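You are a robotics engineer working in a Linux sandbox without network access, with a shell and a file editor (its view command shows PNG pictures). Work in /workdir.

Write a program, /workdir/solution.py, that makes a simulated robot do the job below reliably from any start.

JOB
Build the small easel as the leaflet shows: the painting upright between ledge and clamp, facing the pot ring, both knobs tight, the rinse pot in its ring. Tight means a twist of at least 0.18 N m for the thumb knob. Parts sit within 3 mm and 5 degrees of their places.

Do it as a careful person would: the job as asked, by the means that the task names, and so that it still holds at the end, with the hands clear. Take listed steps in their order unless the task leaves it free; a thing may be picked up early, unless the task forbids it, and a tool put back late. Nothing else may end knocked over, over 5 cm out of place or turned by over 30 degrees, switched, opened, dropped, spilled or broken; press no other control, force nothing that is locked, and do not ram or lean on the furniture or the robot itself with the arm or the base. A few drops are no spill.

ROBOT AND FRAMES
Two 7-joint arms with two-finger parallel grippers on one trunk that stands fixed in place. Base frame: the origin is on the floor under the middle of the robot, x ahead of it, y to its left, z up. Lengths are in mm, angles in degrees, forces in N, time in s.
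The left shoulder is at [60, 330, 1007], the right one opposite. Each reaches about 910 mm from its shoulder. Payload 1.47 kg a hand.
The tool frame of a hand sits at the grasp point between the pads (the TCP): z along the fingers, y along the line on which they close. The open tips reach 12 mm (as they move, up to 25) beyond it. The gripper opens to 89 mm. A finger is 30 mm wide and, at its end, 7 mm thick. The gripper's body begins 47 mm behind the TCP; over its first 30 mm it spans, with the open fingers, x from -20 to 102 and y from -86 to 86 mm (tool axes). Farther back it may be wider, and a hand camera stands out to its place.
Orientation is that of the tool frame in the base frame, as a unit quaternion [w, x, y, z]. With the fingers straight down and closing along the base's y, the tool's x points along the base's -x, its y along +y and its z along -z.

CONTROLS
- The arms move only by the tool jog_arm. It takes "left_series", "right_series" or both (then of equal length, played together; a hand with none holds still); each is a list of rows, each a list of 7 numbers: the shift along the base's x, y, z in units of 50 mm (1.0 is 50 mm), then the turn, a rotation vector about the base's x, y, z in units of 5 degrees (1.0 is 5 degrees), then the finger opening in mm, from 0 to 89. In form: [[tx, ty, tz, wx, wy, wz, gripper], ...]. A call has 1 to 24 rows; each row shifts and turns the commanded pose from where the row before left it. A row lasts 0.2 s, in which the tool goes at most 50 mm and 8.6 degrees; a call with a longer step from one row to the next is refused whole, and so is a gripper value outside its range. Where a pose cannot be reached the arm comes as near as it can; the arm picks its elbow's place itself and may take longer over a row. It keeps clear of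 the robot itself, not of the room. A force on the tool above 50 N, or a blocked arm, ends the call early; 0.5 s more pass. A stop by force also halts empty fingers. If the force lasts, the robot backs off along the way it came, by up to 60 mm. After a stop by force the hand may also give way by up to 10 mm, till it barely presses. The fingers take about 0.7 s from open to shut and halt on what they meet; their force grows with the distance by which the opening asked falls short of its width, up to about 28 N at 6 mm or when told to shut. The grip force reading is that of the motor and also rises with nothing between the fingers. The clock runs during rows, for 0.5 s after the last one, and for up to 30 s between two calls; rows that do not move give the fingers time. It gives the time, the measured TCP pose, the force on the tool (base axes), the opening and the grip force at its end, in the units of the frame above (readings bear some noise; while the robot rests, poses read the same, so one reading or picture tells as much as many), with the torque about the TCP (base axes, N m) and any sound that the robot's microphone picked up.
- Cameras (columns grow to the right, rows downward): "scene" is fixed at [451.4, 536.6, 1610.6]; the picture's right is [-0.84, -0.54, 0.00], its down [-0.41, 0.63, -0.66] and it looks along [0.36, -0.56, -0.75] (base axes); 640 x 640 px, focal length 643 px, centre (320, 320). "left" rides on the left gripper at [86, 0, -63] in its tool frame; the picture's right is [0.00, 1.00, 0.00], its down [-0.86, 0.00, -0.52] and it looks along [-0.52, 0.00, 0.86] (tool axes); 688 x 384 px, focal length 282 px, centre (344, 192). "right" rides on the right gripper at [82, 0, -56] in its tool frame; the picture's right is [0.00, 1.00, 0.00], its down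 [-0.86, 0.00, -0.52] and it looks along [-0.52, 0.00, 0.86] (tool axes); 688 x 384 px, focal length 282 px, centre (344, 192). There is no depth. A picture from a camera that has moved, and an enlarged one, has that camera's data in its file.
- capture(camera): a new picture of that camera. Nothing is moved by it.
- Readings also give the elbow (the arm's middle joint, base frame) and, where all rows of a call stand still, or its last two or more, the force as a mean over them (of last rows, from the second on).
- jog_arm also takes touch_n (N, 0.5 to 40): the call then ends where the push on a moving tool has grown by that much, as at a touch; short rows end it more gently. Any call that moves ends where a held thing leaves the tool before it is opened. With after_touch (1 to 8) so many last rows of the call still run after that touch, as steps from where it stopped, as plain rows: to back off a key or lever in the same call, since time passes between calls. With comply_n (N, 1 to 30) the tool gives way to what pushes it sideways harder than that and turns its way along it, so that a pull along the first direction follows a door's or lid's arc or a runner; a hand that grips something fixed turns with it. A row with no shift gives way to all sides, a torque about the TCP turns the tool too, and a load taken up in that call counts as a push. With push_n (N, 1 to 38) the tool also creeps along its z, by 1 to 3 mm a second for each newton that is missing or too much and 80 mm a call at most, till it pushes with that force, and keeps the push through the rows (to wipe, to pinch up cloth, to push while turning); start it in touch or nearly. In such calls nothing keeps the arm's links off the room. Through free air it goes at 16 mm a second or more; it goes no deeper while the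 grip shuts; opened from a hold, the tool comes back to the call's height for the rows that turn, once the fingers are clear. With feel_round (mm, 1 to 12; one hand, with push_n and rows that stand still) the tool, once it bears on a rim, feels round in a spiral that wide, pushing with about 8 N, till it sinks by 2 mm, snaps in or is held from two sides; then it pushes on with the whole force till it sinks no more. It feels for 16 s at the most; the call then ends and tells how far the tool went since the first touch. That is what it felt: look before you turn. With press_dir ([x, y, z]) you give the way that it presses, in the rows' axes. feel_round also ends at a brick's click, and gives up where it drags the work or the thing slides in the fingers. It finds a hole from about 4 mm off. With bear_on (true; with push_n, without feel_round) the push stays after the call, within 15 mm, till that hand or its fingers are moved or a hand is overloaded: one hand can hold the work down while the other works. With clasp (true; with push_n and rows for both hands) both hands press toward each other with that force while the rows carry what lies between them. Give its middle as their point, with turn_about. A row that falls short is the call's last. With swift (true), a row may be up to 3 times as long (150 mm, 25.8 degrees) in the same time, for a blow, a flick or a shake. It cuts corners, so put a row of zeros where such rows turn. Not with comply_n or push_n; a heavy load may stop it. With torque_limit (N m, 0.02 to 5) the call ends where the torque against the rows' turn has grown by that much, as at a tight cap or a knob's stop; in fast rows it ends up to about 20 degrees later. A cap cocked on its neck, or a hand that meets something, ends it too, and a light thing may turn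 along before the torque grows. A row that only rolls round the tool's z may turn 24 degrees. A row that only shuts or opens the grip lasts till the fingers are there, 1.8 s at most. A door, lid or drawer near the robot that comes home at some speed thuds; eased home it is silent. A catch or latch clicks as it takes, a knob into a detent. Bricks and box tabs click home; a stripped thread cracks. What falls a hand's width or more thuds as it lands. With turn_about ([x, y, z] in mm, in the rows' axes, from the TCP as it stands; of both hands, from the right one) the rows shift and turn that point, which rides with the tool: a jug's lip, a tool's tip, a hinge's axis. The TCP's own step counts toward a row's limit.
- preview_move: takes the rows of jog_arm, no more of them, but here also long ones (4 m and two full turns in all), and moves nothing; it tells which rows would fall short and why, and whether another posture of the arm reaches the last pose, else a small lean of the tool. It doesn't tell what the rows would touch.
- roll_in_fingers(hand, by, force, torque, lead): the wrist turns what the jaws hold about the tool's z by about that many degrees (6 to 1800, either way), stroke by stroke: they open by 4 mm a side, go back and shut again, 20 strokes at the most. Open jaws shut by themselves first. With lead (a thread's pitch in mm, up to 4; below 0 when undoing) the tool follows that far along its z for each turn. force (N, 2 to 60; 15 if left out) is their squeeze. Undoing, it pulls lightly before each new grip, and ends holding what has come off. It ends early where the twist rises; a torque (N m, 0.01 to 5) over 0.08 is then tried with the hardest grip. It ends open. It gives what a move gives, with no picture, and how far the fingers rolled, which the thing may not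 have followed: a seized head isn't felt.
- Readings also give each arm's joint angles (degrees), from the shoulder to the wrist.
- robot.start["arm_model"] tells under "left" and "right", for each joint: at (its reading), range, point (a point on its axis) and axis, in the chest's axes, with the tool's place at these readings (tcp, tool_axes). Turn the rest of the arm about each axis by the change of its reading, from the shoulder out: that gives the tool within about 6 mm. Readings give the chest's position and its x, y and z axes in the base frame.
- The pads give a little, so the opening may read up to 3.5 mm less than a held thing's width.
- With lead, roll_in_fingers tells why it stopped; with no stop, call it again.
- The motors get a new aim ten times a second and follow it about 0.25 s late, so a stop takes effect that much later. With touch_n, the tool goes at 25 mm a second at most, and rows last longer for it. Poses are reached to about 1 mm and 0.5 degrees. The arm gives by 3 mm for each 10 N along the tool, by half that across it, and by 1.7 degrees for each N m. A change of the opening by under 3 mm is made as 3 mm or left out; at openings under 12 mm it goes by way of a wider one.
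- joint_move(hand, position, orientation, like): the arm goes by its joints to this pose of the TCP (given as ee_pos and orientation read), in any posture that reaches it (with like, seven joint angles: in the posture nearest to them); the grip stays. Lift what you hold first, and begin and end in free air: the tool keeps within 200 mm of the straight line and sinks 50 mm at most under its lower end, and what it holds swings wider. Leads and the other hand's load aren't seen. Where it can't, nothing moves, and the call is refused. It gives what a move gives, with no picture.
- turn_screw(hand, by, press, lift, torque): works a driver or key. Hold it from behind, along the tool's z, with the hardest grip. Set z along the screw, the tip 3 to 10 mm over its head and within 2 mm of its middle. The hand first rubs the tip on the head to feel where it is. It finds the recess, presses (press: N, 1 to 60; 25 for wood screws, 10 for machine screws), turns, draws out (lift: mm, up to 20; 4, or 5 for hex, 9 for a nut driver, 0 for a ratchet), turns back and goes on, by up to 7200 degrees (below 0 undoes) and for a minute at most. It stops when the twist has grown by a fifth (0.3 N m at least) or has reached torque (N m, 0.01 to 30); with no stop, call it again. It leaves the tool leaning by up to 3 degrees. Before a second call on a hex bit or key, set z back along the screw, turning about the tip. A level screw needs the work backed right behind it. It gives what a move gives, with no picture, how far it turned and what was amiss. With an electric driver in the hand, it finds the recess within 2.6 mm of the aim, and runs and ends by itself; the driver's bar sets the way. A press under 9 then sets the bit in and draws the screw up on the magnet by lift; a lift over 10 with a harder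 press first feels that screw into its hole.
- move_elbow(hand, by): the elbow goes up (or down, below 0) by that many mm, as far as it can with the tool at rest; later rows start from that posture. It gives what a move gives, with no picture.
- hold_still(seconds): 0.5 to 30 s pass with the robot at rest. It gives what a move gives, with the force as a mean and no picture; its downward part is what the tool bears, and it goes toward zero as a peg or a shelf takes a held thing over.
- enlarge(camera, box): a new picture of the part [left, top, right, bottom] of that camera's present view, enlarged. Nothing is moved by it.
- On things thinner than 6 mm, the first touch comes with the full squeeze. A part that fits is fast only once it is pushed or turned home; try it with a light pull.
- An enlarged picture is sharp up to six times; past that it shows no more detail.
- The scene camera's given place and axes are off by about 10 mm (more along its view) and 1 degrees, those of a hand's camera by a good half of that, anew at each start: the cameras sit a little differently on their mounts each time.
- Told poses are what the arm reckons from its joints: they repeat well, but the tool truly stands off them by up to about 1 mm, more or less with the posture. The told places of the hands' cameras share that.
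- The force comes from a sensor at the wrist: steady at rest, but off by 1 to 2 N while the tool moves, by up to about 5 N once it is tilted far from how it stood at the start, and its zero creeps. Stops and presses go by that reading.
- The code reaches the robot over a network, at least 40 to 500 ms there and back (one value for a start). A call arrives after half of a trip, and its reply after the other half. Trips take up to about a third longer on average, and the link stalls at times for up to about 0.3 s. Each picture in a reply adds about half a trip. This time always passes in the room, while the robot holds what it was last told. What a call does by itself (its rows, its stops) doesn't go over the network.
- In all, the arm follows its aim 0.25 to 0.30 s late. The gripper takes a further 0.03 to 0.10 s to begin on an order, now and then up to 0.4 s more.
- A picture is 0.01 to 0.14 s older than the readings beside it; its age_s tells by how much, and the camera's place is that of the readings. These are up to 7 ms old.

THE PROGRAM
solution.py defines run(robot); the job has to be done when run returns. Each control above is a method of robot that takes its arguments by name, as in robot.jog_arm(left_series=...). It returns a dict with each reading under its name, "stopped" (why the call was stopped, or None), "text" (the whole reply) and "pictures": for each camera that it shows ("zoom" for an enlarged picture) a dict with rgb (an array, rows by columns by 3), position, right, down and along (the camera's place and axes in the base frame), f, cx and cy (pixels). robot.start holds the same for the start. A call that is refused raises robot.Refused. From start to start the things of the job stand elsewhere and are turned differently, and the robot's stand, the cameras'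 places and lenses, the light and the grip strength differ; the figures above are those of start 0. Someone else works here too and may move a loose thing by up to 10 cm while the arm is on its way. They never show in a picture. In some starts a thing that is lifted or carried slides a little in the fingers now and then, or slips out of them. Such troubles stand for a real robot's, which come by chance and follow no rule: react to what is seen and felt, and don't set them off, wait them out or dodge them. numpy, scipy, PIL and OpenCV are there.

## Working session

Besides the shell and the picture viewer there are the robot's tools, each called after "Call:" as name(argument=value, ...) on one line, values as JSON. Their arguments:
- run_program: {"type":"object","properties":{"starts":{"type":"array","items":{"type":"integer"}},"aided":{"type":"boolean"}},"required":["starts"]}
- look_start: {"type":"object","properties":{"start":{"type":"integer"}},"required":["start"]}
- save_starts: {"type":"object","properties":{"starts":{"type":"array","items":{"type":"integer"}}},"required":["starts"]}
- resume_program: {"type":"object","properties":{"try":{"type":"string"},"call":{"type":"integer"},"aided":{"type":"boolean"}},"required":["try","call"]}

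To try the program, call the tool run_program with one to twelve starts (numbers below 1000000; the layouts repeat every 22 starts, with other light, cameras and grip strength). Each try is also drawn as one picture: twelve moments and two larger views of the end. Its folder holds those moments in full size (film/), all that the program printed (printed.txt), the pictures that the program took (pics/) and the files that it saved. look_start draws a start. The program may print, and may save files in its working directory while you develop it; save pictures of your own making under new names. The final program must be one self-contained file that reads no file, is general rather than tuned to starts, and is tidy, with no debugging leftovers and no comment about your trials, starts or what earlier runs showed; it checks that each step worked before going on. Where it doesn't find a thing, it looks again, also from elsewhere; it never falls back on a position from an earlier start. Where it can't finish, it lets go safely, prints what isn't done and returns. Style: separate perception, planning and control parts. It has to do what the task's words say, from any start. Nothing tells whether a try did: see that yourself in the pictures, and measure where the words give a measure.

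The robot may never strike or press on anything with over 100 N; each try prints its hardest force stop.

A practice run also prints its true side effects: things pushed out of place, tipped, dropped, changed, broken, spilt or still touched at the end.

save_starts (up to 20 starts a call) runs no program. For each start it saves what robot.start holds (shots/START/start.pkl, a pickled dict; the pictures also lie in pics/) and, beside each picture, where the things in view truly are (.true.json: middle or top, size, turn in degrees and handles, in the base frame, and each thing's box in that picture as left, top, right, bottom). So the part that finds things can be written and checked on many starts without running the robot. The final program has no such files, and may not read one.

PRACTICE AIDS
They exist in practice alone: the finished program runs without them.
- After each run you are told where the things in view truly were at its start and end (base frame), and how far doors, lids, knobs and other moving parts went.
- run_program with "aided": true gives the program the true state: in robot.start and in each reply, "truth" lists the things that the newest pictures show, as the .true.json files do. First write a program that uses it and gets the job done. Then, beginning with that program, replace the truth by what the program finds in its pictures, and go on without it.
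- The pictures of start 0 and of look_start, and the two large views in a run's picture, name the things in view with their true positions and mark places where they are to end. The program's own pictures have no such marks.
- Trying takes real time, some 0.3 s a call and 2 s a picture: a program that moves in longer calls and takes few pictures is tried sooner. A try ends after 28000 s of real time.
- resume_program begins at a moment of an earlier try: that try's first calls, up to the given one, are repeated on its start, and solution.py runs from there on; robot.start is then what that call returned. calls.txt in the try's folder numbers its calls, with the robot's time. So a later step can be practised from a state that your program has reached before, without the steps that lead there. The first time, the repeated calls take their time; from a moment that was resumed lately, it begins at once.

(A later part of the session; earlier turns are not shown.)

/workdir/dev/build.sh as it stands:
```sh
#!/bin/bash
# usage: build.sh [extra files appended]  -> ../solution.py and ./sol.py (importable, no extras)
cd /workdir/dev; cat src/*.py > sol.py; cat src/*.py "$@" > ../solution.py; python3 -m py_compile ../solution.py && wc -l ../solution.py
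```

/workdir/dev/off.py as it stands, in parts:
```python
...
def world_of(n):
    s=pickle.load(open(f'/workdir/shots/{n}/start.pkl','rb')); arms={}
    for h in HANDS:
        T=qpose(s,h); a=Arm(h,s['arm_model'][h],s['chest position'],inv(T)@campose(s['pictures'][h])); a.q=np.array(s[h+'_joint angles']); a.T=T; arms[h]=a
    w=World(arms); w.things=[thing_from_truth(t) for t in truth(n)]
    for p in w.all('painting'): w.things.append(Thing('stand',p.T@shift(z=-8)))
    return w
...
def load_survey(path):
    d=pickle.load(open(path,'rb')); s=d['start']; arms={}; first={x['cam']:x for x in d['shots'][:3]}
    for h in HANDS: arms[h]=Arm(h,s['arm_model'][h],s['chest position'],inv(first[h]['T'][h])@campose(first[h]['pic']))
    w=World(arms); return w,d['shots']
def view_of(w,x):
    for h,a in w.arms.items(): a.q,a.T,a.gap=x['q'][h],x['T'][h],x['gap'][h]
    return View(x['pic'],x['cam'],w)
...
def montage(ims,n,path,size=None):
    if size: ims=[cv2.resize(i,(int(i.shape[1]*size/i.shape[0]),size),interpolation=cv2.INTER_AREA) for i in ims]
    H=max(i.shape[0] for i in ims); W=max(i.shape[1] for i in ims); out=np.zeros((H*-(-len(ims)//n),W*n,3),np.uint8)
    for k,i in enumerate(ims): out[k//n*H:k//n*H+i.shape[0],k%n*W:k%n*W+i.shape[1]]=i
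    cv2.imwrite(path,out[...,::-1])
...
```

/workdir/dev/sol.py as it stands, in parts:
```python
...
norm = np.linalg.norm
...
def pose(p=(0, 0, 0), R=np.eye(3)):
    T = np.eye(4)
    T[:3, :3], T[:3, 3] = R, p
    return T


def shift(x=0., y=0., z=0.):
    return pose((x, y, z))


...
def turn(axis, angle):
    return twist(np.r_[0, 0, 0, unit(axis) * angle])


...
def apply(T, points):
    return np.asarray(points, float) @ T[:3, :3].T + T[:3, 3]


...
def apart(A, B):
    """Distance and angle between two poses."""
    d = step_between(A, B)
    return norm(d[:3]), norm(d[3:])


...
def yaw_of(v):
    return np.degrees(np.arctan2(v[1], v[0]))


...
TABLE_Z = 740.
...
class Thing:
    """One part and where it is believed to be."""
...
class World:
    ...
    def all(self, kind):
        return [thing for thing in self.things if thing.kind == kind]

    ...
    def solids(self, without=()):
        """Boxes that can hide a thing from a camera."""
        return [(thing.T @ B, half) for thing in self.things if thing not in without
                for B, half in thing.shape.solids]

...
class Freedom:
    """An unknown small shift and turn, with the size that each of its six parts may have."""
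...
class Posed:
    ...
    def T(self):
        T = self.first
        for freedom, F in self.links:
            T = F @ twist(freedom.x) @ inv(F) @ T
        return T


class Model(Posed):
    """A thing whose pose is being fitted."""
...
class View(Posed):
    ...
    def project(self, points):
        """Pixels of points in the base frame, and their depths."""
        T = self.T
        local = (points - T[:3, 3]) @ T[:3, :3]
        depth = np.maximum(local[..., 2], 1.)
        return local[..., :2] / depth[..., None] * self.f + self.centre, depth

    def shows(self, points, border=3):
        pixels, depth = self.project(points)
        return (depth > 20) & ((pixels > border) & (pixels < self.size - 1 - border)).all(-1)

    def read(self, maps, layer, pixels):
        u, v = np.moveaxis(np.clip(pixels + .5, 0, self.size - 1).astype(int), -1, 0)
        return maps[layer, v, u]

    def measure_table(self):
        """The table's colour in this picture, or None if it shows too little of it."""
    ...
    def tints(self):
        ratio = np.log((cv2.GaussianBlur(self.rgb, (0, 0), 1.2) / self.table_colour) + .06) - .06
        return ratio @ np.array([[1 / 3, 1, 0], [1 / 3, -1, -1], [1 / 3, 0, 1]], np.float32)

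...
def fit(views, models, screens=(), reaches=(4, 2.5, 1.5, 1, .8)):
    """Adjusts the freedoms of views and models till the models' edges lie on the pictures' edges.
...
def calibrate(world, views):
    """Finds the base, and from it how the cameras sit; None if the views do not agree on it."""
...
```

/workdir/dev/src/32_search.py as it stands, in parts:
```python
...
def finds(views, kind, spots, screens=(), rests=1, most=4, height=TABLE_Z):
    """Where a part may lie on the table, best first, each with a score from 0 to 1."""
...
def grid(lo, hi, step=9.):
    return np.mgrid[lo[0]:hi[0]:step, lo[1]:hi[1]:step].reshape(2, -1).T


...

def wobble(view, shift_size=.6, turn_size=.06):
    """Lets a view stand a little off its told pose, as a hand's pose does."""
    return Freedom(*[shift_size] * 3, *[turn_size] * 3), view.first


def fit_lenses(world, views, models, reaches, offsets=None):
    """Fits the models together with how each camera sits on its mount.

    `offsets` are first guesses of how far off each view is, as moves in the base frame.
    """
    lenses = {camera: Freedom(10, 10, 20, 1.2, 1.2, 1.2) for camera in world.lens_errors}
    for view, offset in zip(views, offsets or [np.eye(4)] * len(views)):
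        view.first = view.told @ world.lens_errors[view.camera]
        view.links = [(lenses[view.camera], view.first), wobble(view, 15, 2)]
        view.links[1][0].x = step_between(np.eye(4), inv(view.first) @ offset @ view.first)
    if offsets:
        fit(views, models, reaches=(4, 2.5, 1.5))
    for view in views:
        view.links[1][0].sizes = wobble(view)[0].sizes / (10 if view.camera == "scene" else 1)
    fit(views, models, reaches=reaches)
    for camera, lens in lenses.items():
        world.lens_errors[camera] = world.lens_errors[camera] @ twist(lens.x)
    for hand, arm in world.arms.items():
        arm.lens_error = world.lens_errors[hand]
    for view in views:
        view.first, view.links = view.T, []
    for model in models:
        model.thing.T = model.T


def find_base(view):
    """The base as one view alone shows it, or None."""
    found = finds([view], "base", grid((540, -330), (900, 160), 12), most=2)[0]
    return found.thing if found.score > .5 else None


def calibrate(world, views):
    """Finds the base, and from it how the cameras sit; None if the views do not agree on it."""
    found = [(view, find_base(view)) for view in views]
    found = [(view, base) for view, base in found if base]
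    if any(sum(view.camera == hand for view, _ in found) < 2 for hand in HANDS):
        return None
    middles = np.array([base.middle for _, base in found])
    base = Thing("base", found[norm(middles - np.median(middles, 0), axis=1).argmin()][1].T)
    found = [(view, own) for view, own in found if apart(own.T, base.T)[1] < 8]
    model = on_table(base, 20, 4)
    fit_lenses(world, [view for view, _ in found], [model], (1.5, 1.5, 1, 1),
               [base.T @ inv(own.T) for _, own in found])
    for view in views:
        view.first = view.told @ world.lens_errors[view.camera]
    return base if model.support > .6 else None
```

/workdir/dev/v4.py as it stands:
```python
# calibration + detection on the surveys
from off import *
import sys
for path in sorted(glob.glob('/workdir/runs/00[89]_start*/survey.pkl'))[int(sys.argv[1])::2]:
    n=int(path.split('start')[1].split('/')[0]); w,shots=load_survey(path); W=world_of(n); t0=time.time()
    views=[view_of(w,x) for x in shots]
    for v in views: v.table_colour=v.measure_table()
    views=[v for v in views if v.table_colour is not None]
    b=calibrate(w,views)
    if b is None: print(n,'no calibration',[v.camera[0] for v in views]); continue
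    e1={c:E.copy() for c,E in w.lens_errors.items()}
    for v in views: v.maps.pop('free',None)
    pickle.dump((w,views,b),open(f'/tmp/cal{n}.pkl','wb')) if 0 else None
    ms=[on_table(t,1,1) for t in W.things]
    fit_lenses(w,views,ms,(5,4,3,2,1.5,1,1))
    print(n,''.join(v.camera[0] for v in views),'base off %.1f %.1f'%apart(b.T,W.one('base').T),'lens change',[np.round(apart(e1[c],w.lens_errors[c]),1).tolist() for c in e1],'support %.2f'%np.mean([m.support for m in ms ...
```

View /tmp/a.png

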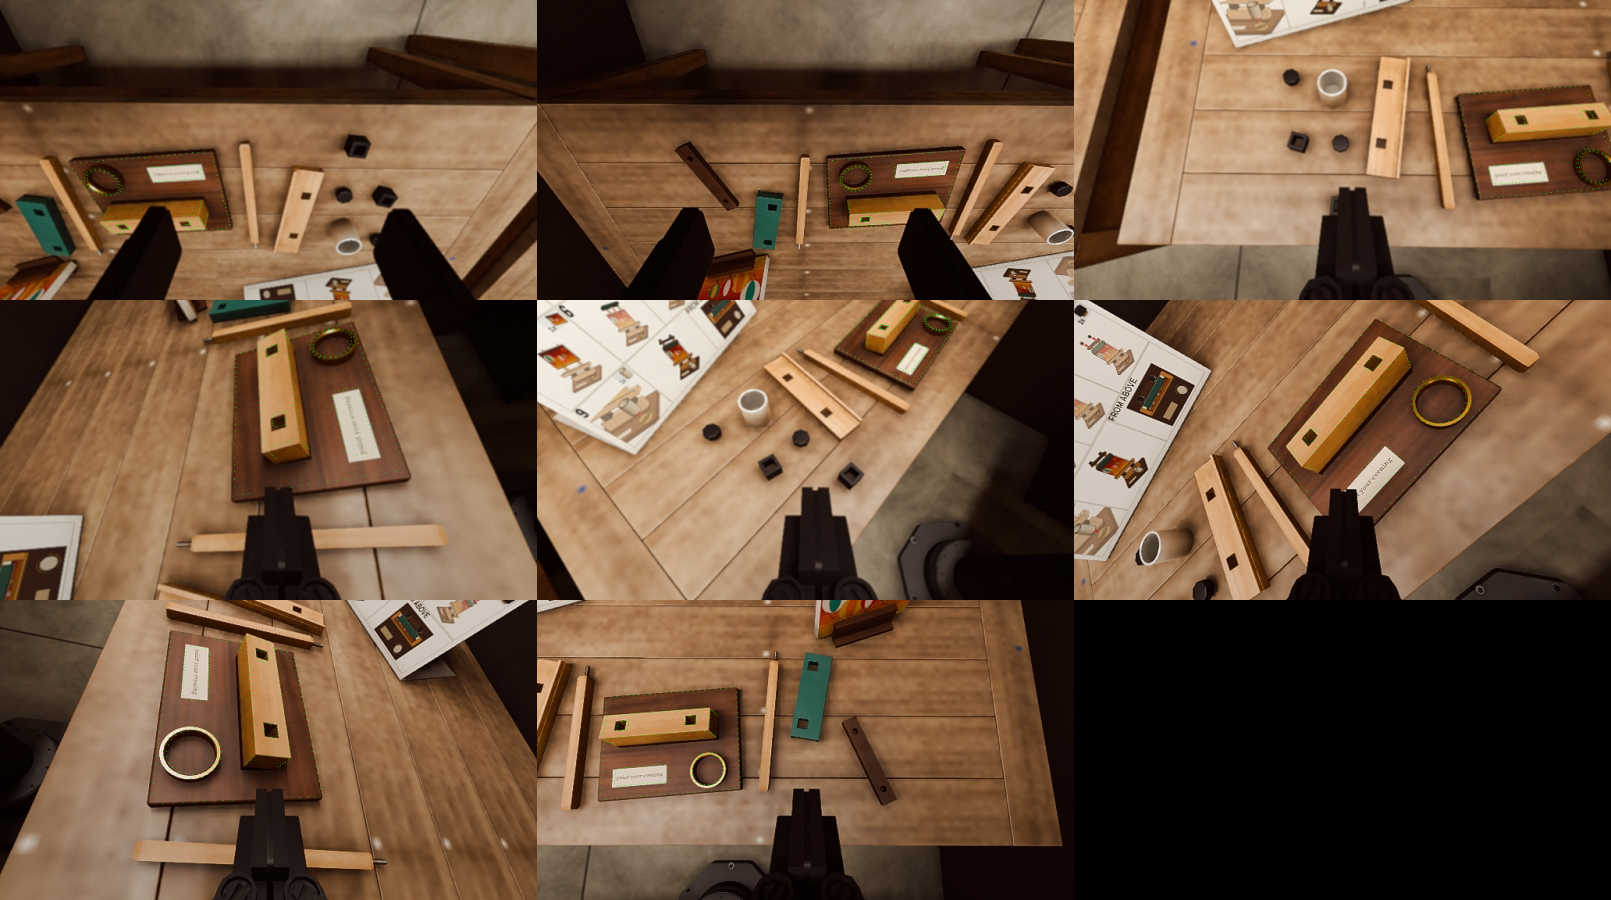

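```bash
cd /workdir/dev; export OMP_NUM_THREADS=1 OPENBLAS_NUM_THREADS=1; python3 - <<'E'
s=open('src/32_search.py').read()
s=s.replace('''    found = finds([view], "base", grid((540, -330), (900, 160), 12), most=2)[0]
    return found.thing if found.score > .5 else None
''','''    base = finds([view], "base", grid((540, -330), (900, 160), 12), most=2)[0].thing
    model = Model(base, (Freedom(20, 20, 20, 2, 2, 2), pose(base.middle)))
    fit([view], [model], reaches=(8, 6, 4, 3, 2, 1.5, 1))
    return Thing("base", model.T) if model.support > .62 and model.seen > 120 else None
''')
s=s.replace('''    base = Thing("base", found[norm(middles - np.median(middles, 0), axis=1).argmin()][1].T)
''','''    typical = found[norm(middles - np.median(middles, 0), axis=1).argmin()][1].T
    base = Thing("base", shift(*typical[:2, 3], TABLE_Z) @ turn(Z, yaw_of(typical[:, 0])))
''')
s=s.replace('''    if offsets:
        fit(views, models, reaches=(4, 2.5, 1.5))
''','')
s=s.replace('''wobble(view, 15, 2)]
''','''wobble(view)]
''').replace('''    for view in views:
        view.links[1][0].sizes = wobble(view)[0].sizes / (10 if view.camera == "scene" else 1)
''','').replace('''def wobble(view, shift_size=.6, turn_size=.06):
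    """Lets a view stand a little off its told pose, as a hand's pose does."""
    return Freedom(*[shift_size] * 3, *[turn_size] * 3), view.first
''','''def wobble(view):
    """Lets a view stand a little off its told pose, as a hand's pose does."""
    size = .1 if view.camera == "scene" else 1
    return Freedom(*[.6 * size] * 3, *[.06 * size] * 3), view.first
''')
open('src/32_search.py','w').write(s)
E
./build.sh; python3 v4.py 0 > /tmp/o0 & python3 v4.py 1 > /tmp/o1; wait; cat /tmp/o0 /tmp/o1
```

```text
1420 ../solution.py
0 slrlllrrrs base off 0.5 0.1 lens change [[0.8, 0.1], [0.3, 0.0], [7.3, 0.3]] support 0.92 8
2 slrlllrrrs base off 0.7 0.1 lens change [[0.9, 0.1], [0.6, 0.0], [2.3, 0.1]] support 0.91 8
10 slrlllrs base off 0.6 0.1 lens change [[1.1, 0.2], [1.2, 0.2], [1.5, 0.1]] support 0.91 6
12 slrlllrrrs base off 0.4 0.1 lens change [[0.6, 0.1], [0.5, 0.1], [7.2, 0.4]] support 0.92 7
14 no calibration ['s', 'l', 'r', 'l', 'l', 'l', 'r', 's']
4 slrlllrrrs base off 0.6 0.1 lens change [[1.2, 0.2], [0.3, 0.0], [3.8, 0.2]] support 0.87 7
6 slrlllrs base off 0.9 0.1 lens change [[0.5, 0.0], [1.1, 0.1], [5.4, 0.3]] support 0.91 6
8 slrlllrrrs base off 0.6 0.1 lens change [[0.5, 0.1], [0.9, 0.2], [9.7, 0.4]] support 0.90 7
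1 slrlllrrrs base off 0.6 0.1 lens change [[0.5, 0.1], [0.7, 0.0], [3.9, 0.1]] support 0.88 8
3 no calibration ['s', 'l', 'r', 'l', 'l', 'l', 'r', 'r', 'r', 's']
11 slrllrrrs base off 0.5 0.2 lens change [[1.7, 0.2], [0.1, 0.1], [6.2, 0.2]] support 0.91 6
13 slrlllrrrs base off 1.0 0.1 lens change [[0.6, 0.1], [0.5, 0.1], [1.9, 0.2]] support 0.91 7
15 slrlllrrrs base off 0.1 0.1 lens change [[1.6, 0.2], [0.8, 0.1], [2.5, 0.2]] support 0.89 8
5 slrllrrrs base off 0.5 0.1 lens change [[0.3, 0.2], [0.5, 0.1], [2.4, 0.1]] support 0.84 7
7 slrlllrrrs base off 0.5 0.0 lens change [[1.1, 0.1], [0.6, 0.1], [6.9, 0.2]] support 0.90 8
9 slrlllrs base off 0.8 0.1 lens change [[0.5, 0.1], [1.4, 0.2], [6.6, 0.4]] support 0.92 5
```

```bash
cd /workdir/dev; export OMP_NUM_THREADS=1 OPENBLAS_NUM_THREADS=1; cat > v6.py <<'E'
# cache calibrated surveys
from off import *
import sys
for path in sorted(glob.glob('/workdir/runs/00[89]_start*/survey.pkl'))[int(sys.argv[1])::2]:
    n=int(path.split('start')[1].split('/')[0]); w,shots=load_survey(path)
    views=[view_of(w,x) for x in shots]
    for v in views: v.table_colour=v.measure_table()
    b=calibrate(w,[v for v in views if v.table_colour is not None])
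    if b: pickle.dump((w.lens_errors,b.T),open(f'/tmp/cal{n}.pkl','wb'))
E
python3 v6.py 0 & python3 v6.py 1; wait
cat > v7.py <<'E'
from off import *
import sys
def calibrated(n):
    w,shots=load_survey(glob.glob(f'/workdir/runs/00[89]_start{n}/survey.pkl')[0]); w.lens_errors,T=pickle.load(open(f'/tmp/cal{n}.pkl','rb')); w.things=[Thing('base',T)]
    for h,a in w.arms.items(): a.lens_error=w.lens_errors[h]
    views=[view_of(w,x) for x in shots]
    for v in views: v.table_colour=v.measure_table()
    return w,[v for v in views if v.table_colour is not None]
def err(t,W):
    return min((apart(t.T@S@pose(t.shape.middle),o.T@pose(o.shape.middle)) for o in W.all(t.kind) for S in t.shape.same),key=lambda d:d[0]+d[1]/4)
if __name__=='__main__':
  for n in map(int,sys.argv[1:]):
    w,views=calibrated(n); W=world_of(n); views=views[3:]
    for kind in('ledge','clamp','painting','mast','rail','pot','spacer','knob'):
        t0=time.time(); f=finds(views,kind,grid((490,-600),(1000,450)),w.solids(),height=TABLE_Z+8*(kind=='painting'),most=6)
        print(n,kind,*['%.2f(%.0f,%.0f)'%(x.score,*err(x.thing,W)) for x in f],'%.1fs'%(time.time()-t0))
E
python3 v7.py 0 4 > /tmp/o0 & python3 v7.py 5 15 > /tmp/o1; wait; cat /tmp/o0 /tmp/o1
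```

```text
0 ledge 0.84(1,0) 0.55(13,0) 0.42(45,0) 0.41(3,179) 0.41(35,0) 0.37(76,0) 9.2s
0 clamp 0.94(1,0) 0.67(1,180) 0.57(17,0) 0.54(15,180) 0.54(17,180) 0.53(15,180) 5.5s
0 painting 0.69(1,2) 0.65(1,178) 0.54(713,159) 0.51(641,160) 0.50(663,160) 0.47(13,9) 7.3s
0 mast 0.89(1,0) 0.87(1,0) 0.71(23,180) 0.67(26,180) 0.65(3,180) 0.59(22,0) 7.4s
0 rail 0.88(1,0) 0.88(1,0) 0.77(398,85) 0.60(29,0) 0.59(30,0) 0.58(401,86) 2.7s
0 pot 0.85(2,7) 0.36(172,11) 0.35(245,2) 0.34(308,1) 0.28(239,6) 0.25(239,8) 1.1s
0 spacer 0.75(1,3) 0.73(1,1) 0.72(1,2) 0.71(1,2) 0.37(15,2) 0.27(121,2) 1.2s
0 knob 0.74(1,9) 0.73(1,10) 0.48(1,0) 0.43(120,6) 0.42(53,10) 0.40(122,4) 0.9s
4 ledge 0.82(1,0) 0.48(65,0) 0.47(2,178) 0.45(19,1) 0.41(10,6) 0.33(47,177) 8.2s
4 clamp 0.74(1,0) 0.57(1,180) 0.44(17,0) 0.43(19,0) 0.37(37,180) 0.37(17,180) 5.1s
4 painting 0.69(2,0) 0.69(2,180) 0.47(611,179) 0.46(573,179) 0.43(684,179) 0.43(26,1) 6.7s
4 mast 0.82(1,0) 0.79(2,0) 0.69(22,180) 0.64(23,180) 0.64(4,180) 0.53(38,0) 7.8s
4 rail 0.96(334,71) 0.95(378,71) 0.93(403,71) 0.90(1,0) 0.65(21,0) 0.00(381,72) 2.5s
4 pot 0.63(1,7) 0.37(260,0) 0.34(225,11) 0.33(258,10) 0.31(308,5) 0.31(255,3) 1.2s
4 spacer 0.86(1,0) 0.86(1,0) 0.77(0,0) 0.76(0,1) 0.38(77,1) 0.30(67,20) 1.1s
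4 knob 0.78(1,10) 0.63(1,8) 0.63(2,11) 0.60(103,2) 0.47(104,9) 0.35(74,5) 0.8s
5 ledge 0.57(0,0) 0.45(6,180) 0.37(234,93) 0.36(63,180) 0.36(235,87) 0.31(222,93) 7.7s
5 clamp 0.90(1,0) 0.71(1,180) 0.65(16,0) 0.59(15,180) 0.59(18,180) 0.44(18,176) 4.7s
5 painting 0.71(4,1) 0.69(4,179) 0.54(12,1) 0.44(16,179) 0.41(39,1) 0.35(29,0) 6.3s
5 mast 0.84(2,0) 0.83(24,180) 0.71(47,180) 0.71(0,0) 0.69(28,0) 0.67(3,180) 6.2s
5 rail 0.84(2,0) 0.83(2,0) 0.65(339,73) 0.55(398,86) 0.54(24,1) 0.00(393,89) 2.2s
5 pot 0.57(1,10) 0.37(219,4) 0.37(205,7) 0.34(206,6) 0.34(189,10) 0.30(199,2) 0.9s
5 spacer 0.89(0,3) 0.89(0,1) 0.86(0,1) 0.65(1,7) 0.37(91,4) 0.36(90,0) 1.0s
5 knob 0.87(1,5) 0.76(0,9) 0.64(94,11) 0.56(58,4) 0.46(61,1) 0.41(91,0) 0.7s
15 ledge 0.77(1,1) 0.53(18,0) 0.52(1,179) 0.46(111,0) 0.31(36,1) 0.30(35,178) 8.4s
15 clamp 0.82(1,0) 0.63(1,179) 0.58(17,1) 0.49(17,0) 0.47(16,180) 0.35(17,175) 5.9s
15 painting 0.72(3,1) 0.71(1,179) 0.38(18,179) 0.37(31,1) 0.35(18,12) 0.34(29,179) 7.2s
15 mast 0.78(1,0) 0.69(22,180) 0.59(2,180) 0.52(57,180) 0.52(55,1) 0.49(38,0) 8.2s
15 rail 0.88(333,69) 0.82(2,0) 0.56(377,68) 0.55(384,68) 0.52(368,68) 0.49(373,68) 2.7s
15 pot 0.74(1,5) 0.74(1,10) 0.30(678,0) 0.28(235,11) 0.24(402,1) 0.23(554,4) 1.0s
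15 spacer 0.78(1,2) 0.78(1,1) 0.78(2,1) 0.77(2,2) 0.32(68,10) 0.31(66,3) 1.0s
15 knob 0.77(2,5) 0.73(2,8) 0.72(2,2) 0.50(72,9) 0.44(651,7) 0.42(70,6) 0.8s
```

```bash
cd /workdir/dev; export OMP_NUM_THREADS=1 OPENBLAS_NUM_THREADS=1; cat > v8.py <<'E'
from v7 import *
w,views=calibrated(5); W=world_of(5); ims=[]
for t in W.all('mast'):
  for v in views[3:]:
    row=[]
    for z in(250,-11):
        p=apply(t.T,(0,0,z))
        if not v.shows(p[None],20)[0]: continue
        u=v.project(p[None])[0][0].astype(int); c=v.rgb[u[1]-19:u[1]+20,u[0]-19:u[0]+20].astype(np.uint8)
        ims.append(cv2.resize(c,(130,130),interpolation=cv2.INTER_CUBIC)); 
        if z==250: print(v.camera, np.round(v.read(v.tints()[None],0,v.project(apply(t.T,[(0,0,zz) for zz in(244,250,256)]))[0]),2).tolist())
montage(ims,10,'/tmp/a.png')
E
python3 v8.py
```

```text
left [[-0.2800000011920929, 0.05999999865889549, -0.10000000149011612], [-0.1899999976158142, -0.0, -0.0], [-0.20000000298023224, -0.019999999552965164, 0.009999999776482582]]
left [[0.03999999910593033, -0.03999999910593033, 0.03999999910593033], [-0.05000000074505806, -0.07000000029802322, 0.11999999731779099], [-0.05999999865889549, -0.07999999821186066, 0.14000000059604645]]
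right [[-0.07000000029802322, 0.009999999776482582, -0.009999999776482582], [-0.05999999865889549, -0.09000000357627869, 0.11999999731779099], [-0.029999999329447746, -0.09000000357627869, 0.12999999523162842]]
right [[-0.5799999833106995, 0.09000000357627869, -0.10999999940395355], [-0.27000001072883606, -0.009999999776482582, 0.019999999552965164], [-0.3499999940395355, 0.019999999552965164, -0.0]]
right [[-0.36000001430511475, 0.05000000074505806, -0.10000000149011612], [-0.1599999964237213, -0.029999999329447746, 0.009999999776482582], [-0.12999999523162842, -0.03999999910593033, 0.03999999910593033]]
scene [[0.4399999976158142, -0.2199999988079071, 0.2800000011920929], [0.44999998807907104, -0.20999999344348907, 0.2800000011920929], [0.4300000071525574, -0.20999999344348907, 0.28999999165534973]]
left [[-1.059999942779541, 0.11999999731779099, -0.07999999821186066], [-1.1399999856948853, 0.15000000596046448, -0.12999999523162842], [-0.9399999976158142, 0.15000000596046448, -0.1899999976158142]]
left [[-0.9100000262260437, 0.07000000029802322, -0.05000000074505806], [-0.9300000071525574, 0.10999999940395355, -0.10000000149011612], [-0.8100000023841858, 0.10999999940395355, -0.14000000059604645]]
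right [[-0.5099999904632568, 0.11999999731779099, -0.17000000178813934], [-0.4300000071525574, 0.10999999940395355, -0.09000000357627869], [-0.3799999952316284, 0.09000000357627869, -0.09000000357627869]]
right [[-0.27000001072883606, 0.03999999910593033, -0.03999999910593033], [-0.3700000047683716, 0.03999999910593033, -0.05000000074505806], [-0.1899999976158142, 0.009999999776482582, -0.019999999552965164]]
scene [[-0.9100000262260437, 0.14000000059604645, -0.14000000059604645], [-0.800000011920929, 0.10000000149011612, -0.15000000596046448], [-0.5400000214576721, 0.07000000029802322, -0.10999999940395355]]
```

View /tmp/a.png

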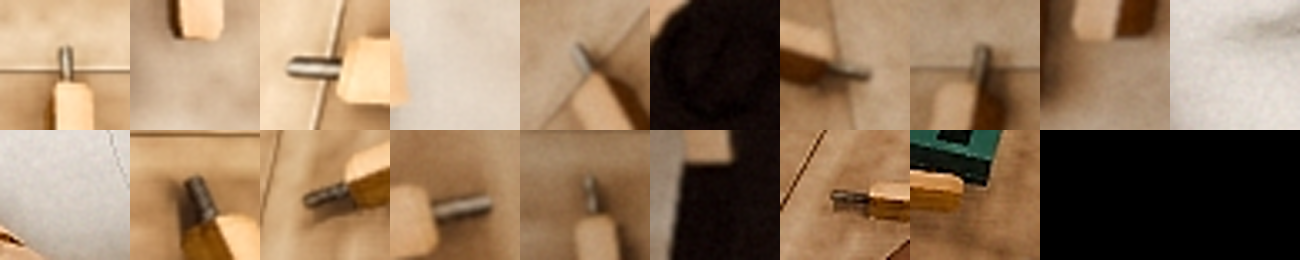

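```bash
cd /workdir/runs; ls 004_start0/pics 005_start0/pics 002_start0/pics | grep png | tr '\n' ' '; python3 - <<'E'
import cv2,numpy as np
g=lambda i:(255*(i/255.)**.65).astype(np.uint8)
r=lambda f,x,y,w,h:cv2.resize(g(cv2.imread(f)[y:y+h,x:x+w]),(int(600*w/h),600),interpolation=cv2.INTER_CUBIC)
cv2.imwrite('/tmp/a.png',np.hstack([r('011_start6/pics/125_zoom.png',30,0,150,200),r('012_start6/pics/153_zoom.png',160,60,200,260),r('012_start6/pics/141_right.png',270,0,150,240)]))
E
```

```text
000_left.png 000_right.png 000_scene.png 001_zoom.png 002_zoom.png 003_zoom.png 004_zoom.png 005_zoom.png 006_zoom.png 007_zoom.png 008_zoom.png 009_zoom.png 010_zoom.png 012_zoom.png 013_left.png 000_left.png 000_right.png 000_scene.png 003_right.png 005_zoom.png 007_right.png 008_zoom.png 011_right.png 012_zoom.png 014_right.png 015_zoom.png 017_right.png 018_zoom.png 022_right.png 024_zoom.png 026_right.png 027_zoom.png 029_right.png 030_zoom.png 033_right.png 034_zoom.png 038_right.png 039_zoom.png 042_right.png 043_zoom.png 045_left.png 046_zoom.png 049_left.png 050_zoom.png 053_left.png 054_zoom.png 056_left.png 057_zoom.png 060_left.png 061_zoom.png 063_left.png 064_zoom.png 000_left.png 000_right.png 000_scene.png 005_zoom.png 008_zoom.png 010_zoom.png 013_zoom.png 016_zoom.png 018_zoom.png 021_zoom.png 023_zoom.png 026_zoom.png 028_zoom.png 031_zoom.png 036_zoom.png 038_zoom.png 042_zoom.png 045_zoom.png 047_zoom.png 050_zoom.png 062_left.png 
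```

View /tmp/a.png

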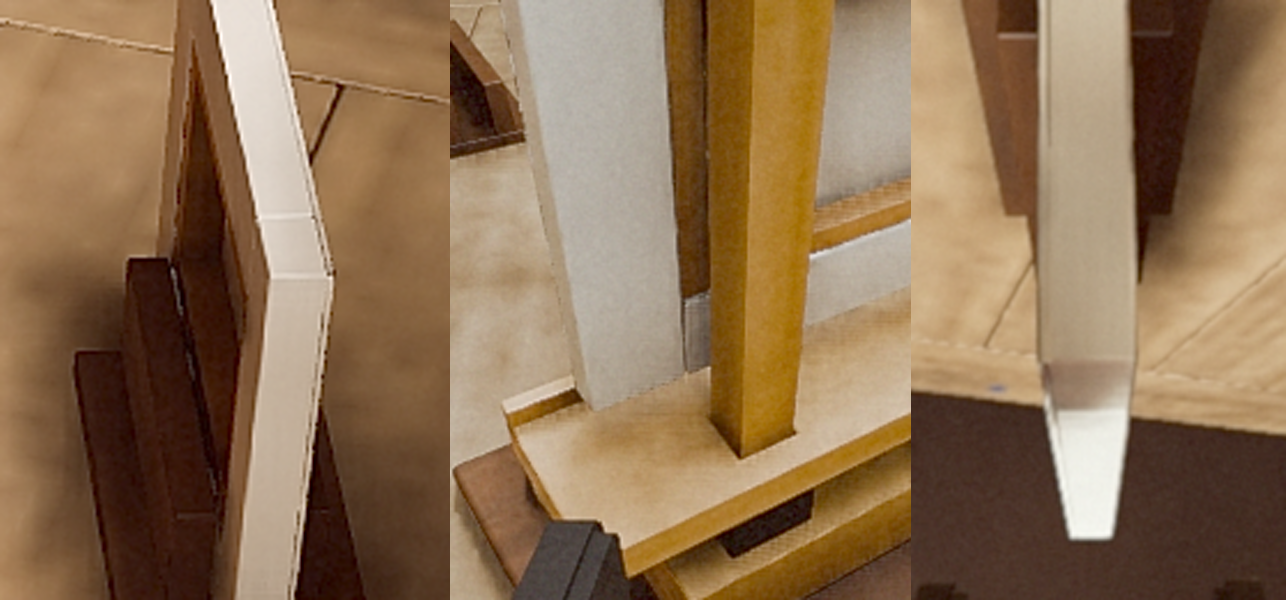

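```bash
cd /workdir/runs; ls -l --time-style=full-iso 012_start6 011_start6 | cut -c30-; ls -l --time-style=full-iso 012_start6/pics/*.png | awk '{print $7,$9}' | cut -c1-8,19- | sed 's/012_start6.pics.//' | tr '\n' ' '; ls -l --time-style=full-iso ../dev/st.pkl
```

```text
2086 1970-01-01 00:00:00.000000000 +0000 calls.txt
4096 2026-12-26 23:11:04.805907084 +0000 film
2053 1970-01-01 00:00:00.000000000 +0000 film.png
0739 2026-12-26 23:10:46.169906403 +0000 log.txt
4096 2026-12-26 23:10:46.081906400 +0000 pics
2906 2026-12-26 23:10:46.110175607 +0000 printed.txt
9986 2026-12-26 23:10:46.121906401 +0000 shots.pkl
5081 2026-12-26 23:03:16.284891119 +0000 solution.py
4281 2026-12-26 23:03:55.549601469 +0000 state_base.pkl
4440 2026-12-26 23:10:46.110175607 +0000 state_ledge0.pkl
4281 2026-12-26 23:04:52.138208866 +0000 state_mast0.pkl
4440 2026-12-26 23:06:19.009680988 +0000 state_mast1.pkl
4440 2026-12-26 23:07:29.310208298 +0000 state_spacer0.pkl
4440 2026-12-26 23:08:54.298273082 +0000 state_spacer1.pkl



3807 1970-01-01 00:00:00.000000000 +0000 calls.txt
4096 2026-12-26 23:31:28.829951821 +0000 film
2214 1970-01-01 00:00:00.000000000 +0000 film.png
4744 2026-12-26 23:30:59.509950750 +0000 log.txt
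4096 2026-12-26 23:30:59.450962567 +0000 pics
2233 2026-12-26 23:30:59.469599936 +0000 printed.txt
1594 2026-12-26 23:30:59.481950749 +0000 shots.pkl
5460 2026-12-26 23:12:56.777911177 +0000 solution.py
4479 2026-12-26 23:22:36.238872910 +0000 state_clamp0.pkl
4479 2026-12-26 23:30:59.469599936 +0000 state_knob1.pkl
4480 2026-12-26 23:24:17.848506234 +0000 state_knob_on.pkl
4479 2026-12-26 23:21:38.349930240 +0000 state_painting0.pkl
4479 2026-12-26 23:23:27.531405913 +0000 state_rail0.pkl
00:00:00 136_right.png 00:00:00 141_right.png 00:00:00 150_right.png 00:00:00 151_scene.png 00:00:00 152_zoom.png 00:00:00 153_zoom.png 00:00:00 157_left.png 00:00:00 160_right.png 00:00:00 169_right.png 00:00:00 170_scene.png 00:00:00 171_zoom.png 00:00:00 172_zoom.png 00:00:00 176_left.png 00:00:00 181_right.png 00:00:00 189_right.png 00:00:00 190_scene.png 00:00:00 191_zoom.png 00:00:00 192_zoom.png 00:00:00 196_left.png 00:00:00 199_left.png 00:00:00 209_left.png 00:00:00 210_scene.png 00:00:00 211_zoom.png 00:00:00 212_zoom.png 00:00:00 214_zoom.png 00:00:00 217_zoom.png 00:00:00 220_zoom.png 00:00:00 223_zoom.png 00:00:00 226_right.png -rw-r--r-- 1 agent agent 4440 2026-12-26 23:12:20.020619060 +0000 ../dev/st.pkl
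```

```bash
cd /workdir/runs; for d in 009_start{4..15} 008_start{0..3}; do echo $d $(stat -c '%y' $d/solution.py | cut -c12-19) $(stat -c '%y' $d/survey.pkl | cut -c12-19) $(stat -c '%y' $d/film | cut -c12-19) $(tail -1 $d/calls.txt); done; nproc; free -m | head -2
```

```text
009_start4 22:47:51 22:48:44 22:48:54 16 24.4 s capture
009_start5 22:48:30 22:49:25 22:49:34 15 26.6 s capture
009_start6 22:49:18 22:49:55 22:50:05 12 20.0 s capture
009_start7 22:47:51 22:48:50 22:49:01 16 29.8 s capture
009_start8 22:47:49 22:48:39 22:48:49 16 23.3 s capture
009_start9 22:49:17 22:50:02 22:50:11 11 24.3 s capture
009_start10 22:48:32 22:49:09 22:49:18 12 17.3 s capture
009_start11 22:48:34 22:49:24 22:49:33 14 23.4 s capture
009_start12 22:48:32 22:49:28 22:49:38 16 28.2 s capture
009_start13 22:49:18 22:50:15 22:50:24 17 31.1 s capture
009_start14 22:49:20 22:49:58 22:50:08 10 20.1 s capture
009_start15 22:47:49 22:48:45 22:48:55 16 26.2 s capture
008_start0 22:41:40 22:42:40 22:43:16 33 52.1 s hold_still
008_start1 22:41:46 22:42:41 22:42:49 17 29.8 s capture
008_start2 22:41:45 22:42:39 22:42:48 18 28.4 s capture
008_start3 22:41:46 22:42:50 22:43:00 18 35.6 s capture
2
               total        used        free      shared  buff/cache   available
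Mem:            3984         354        3487          13         361        3630
```

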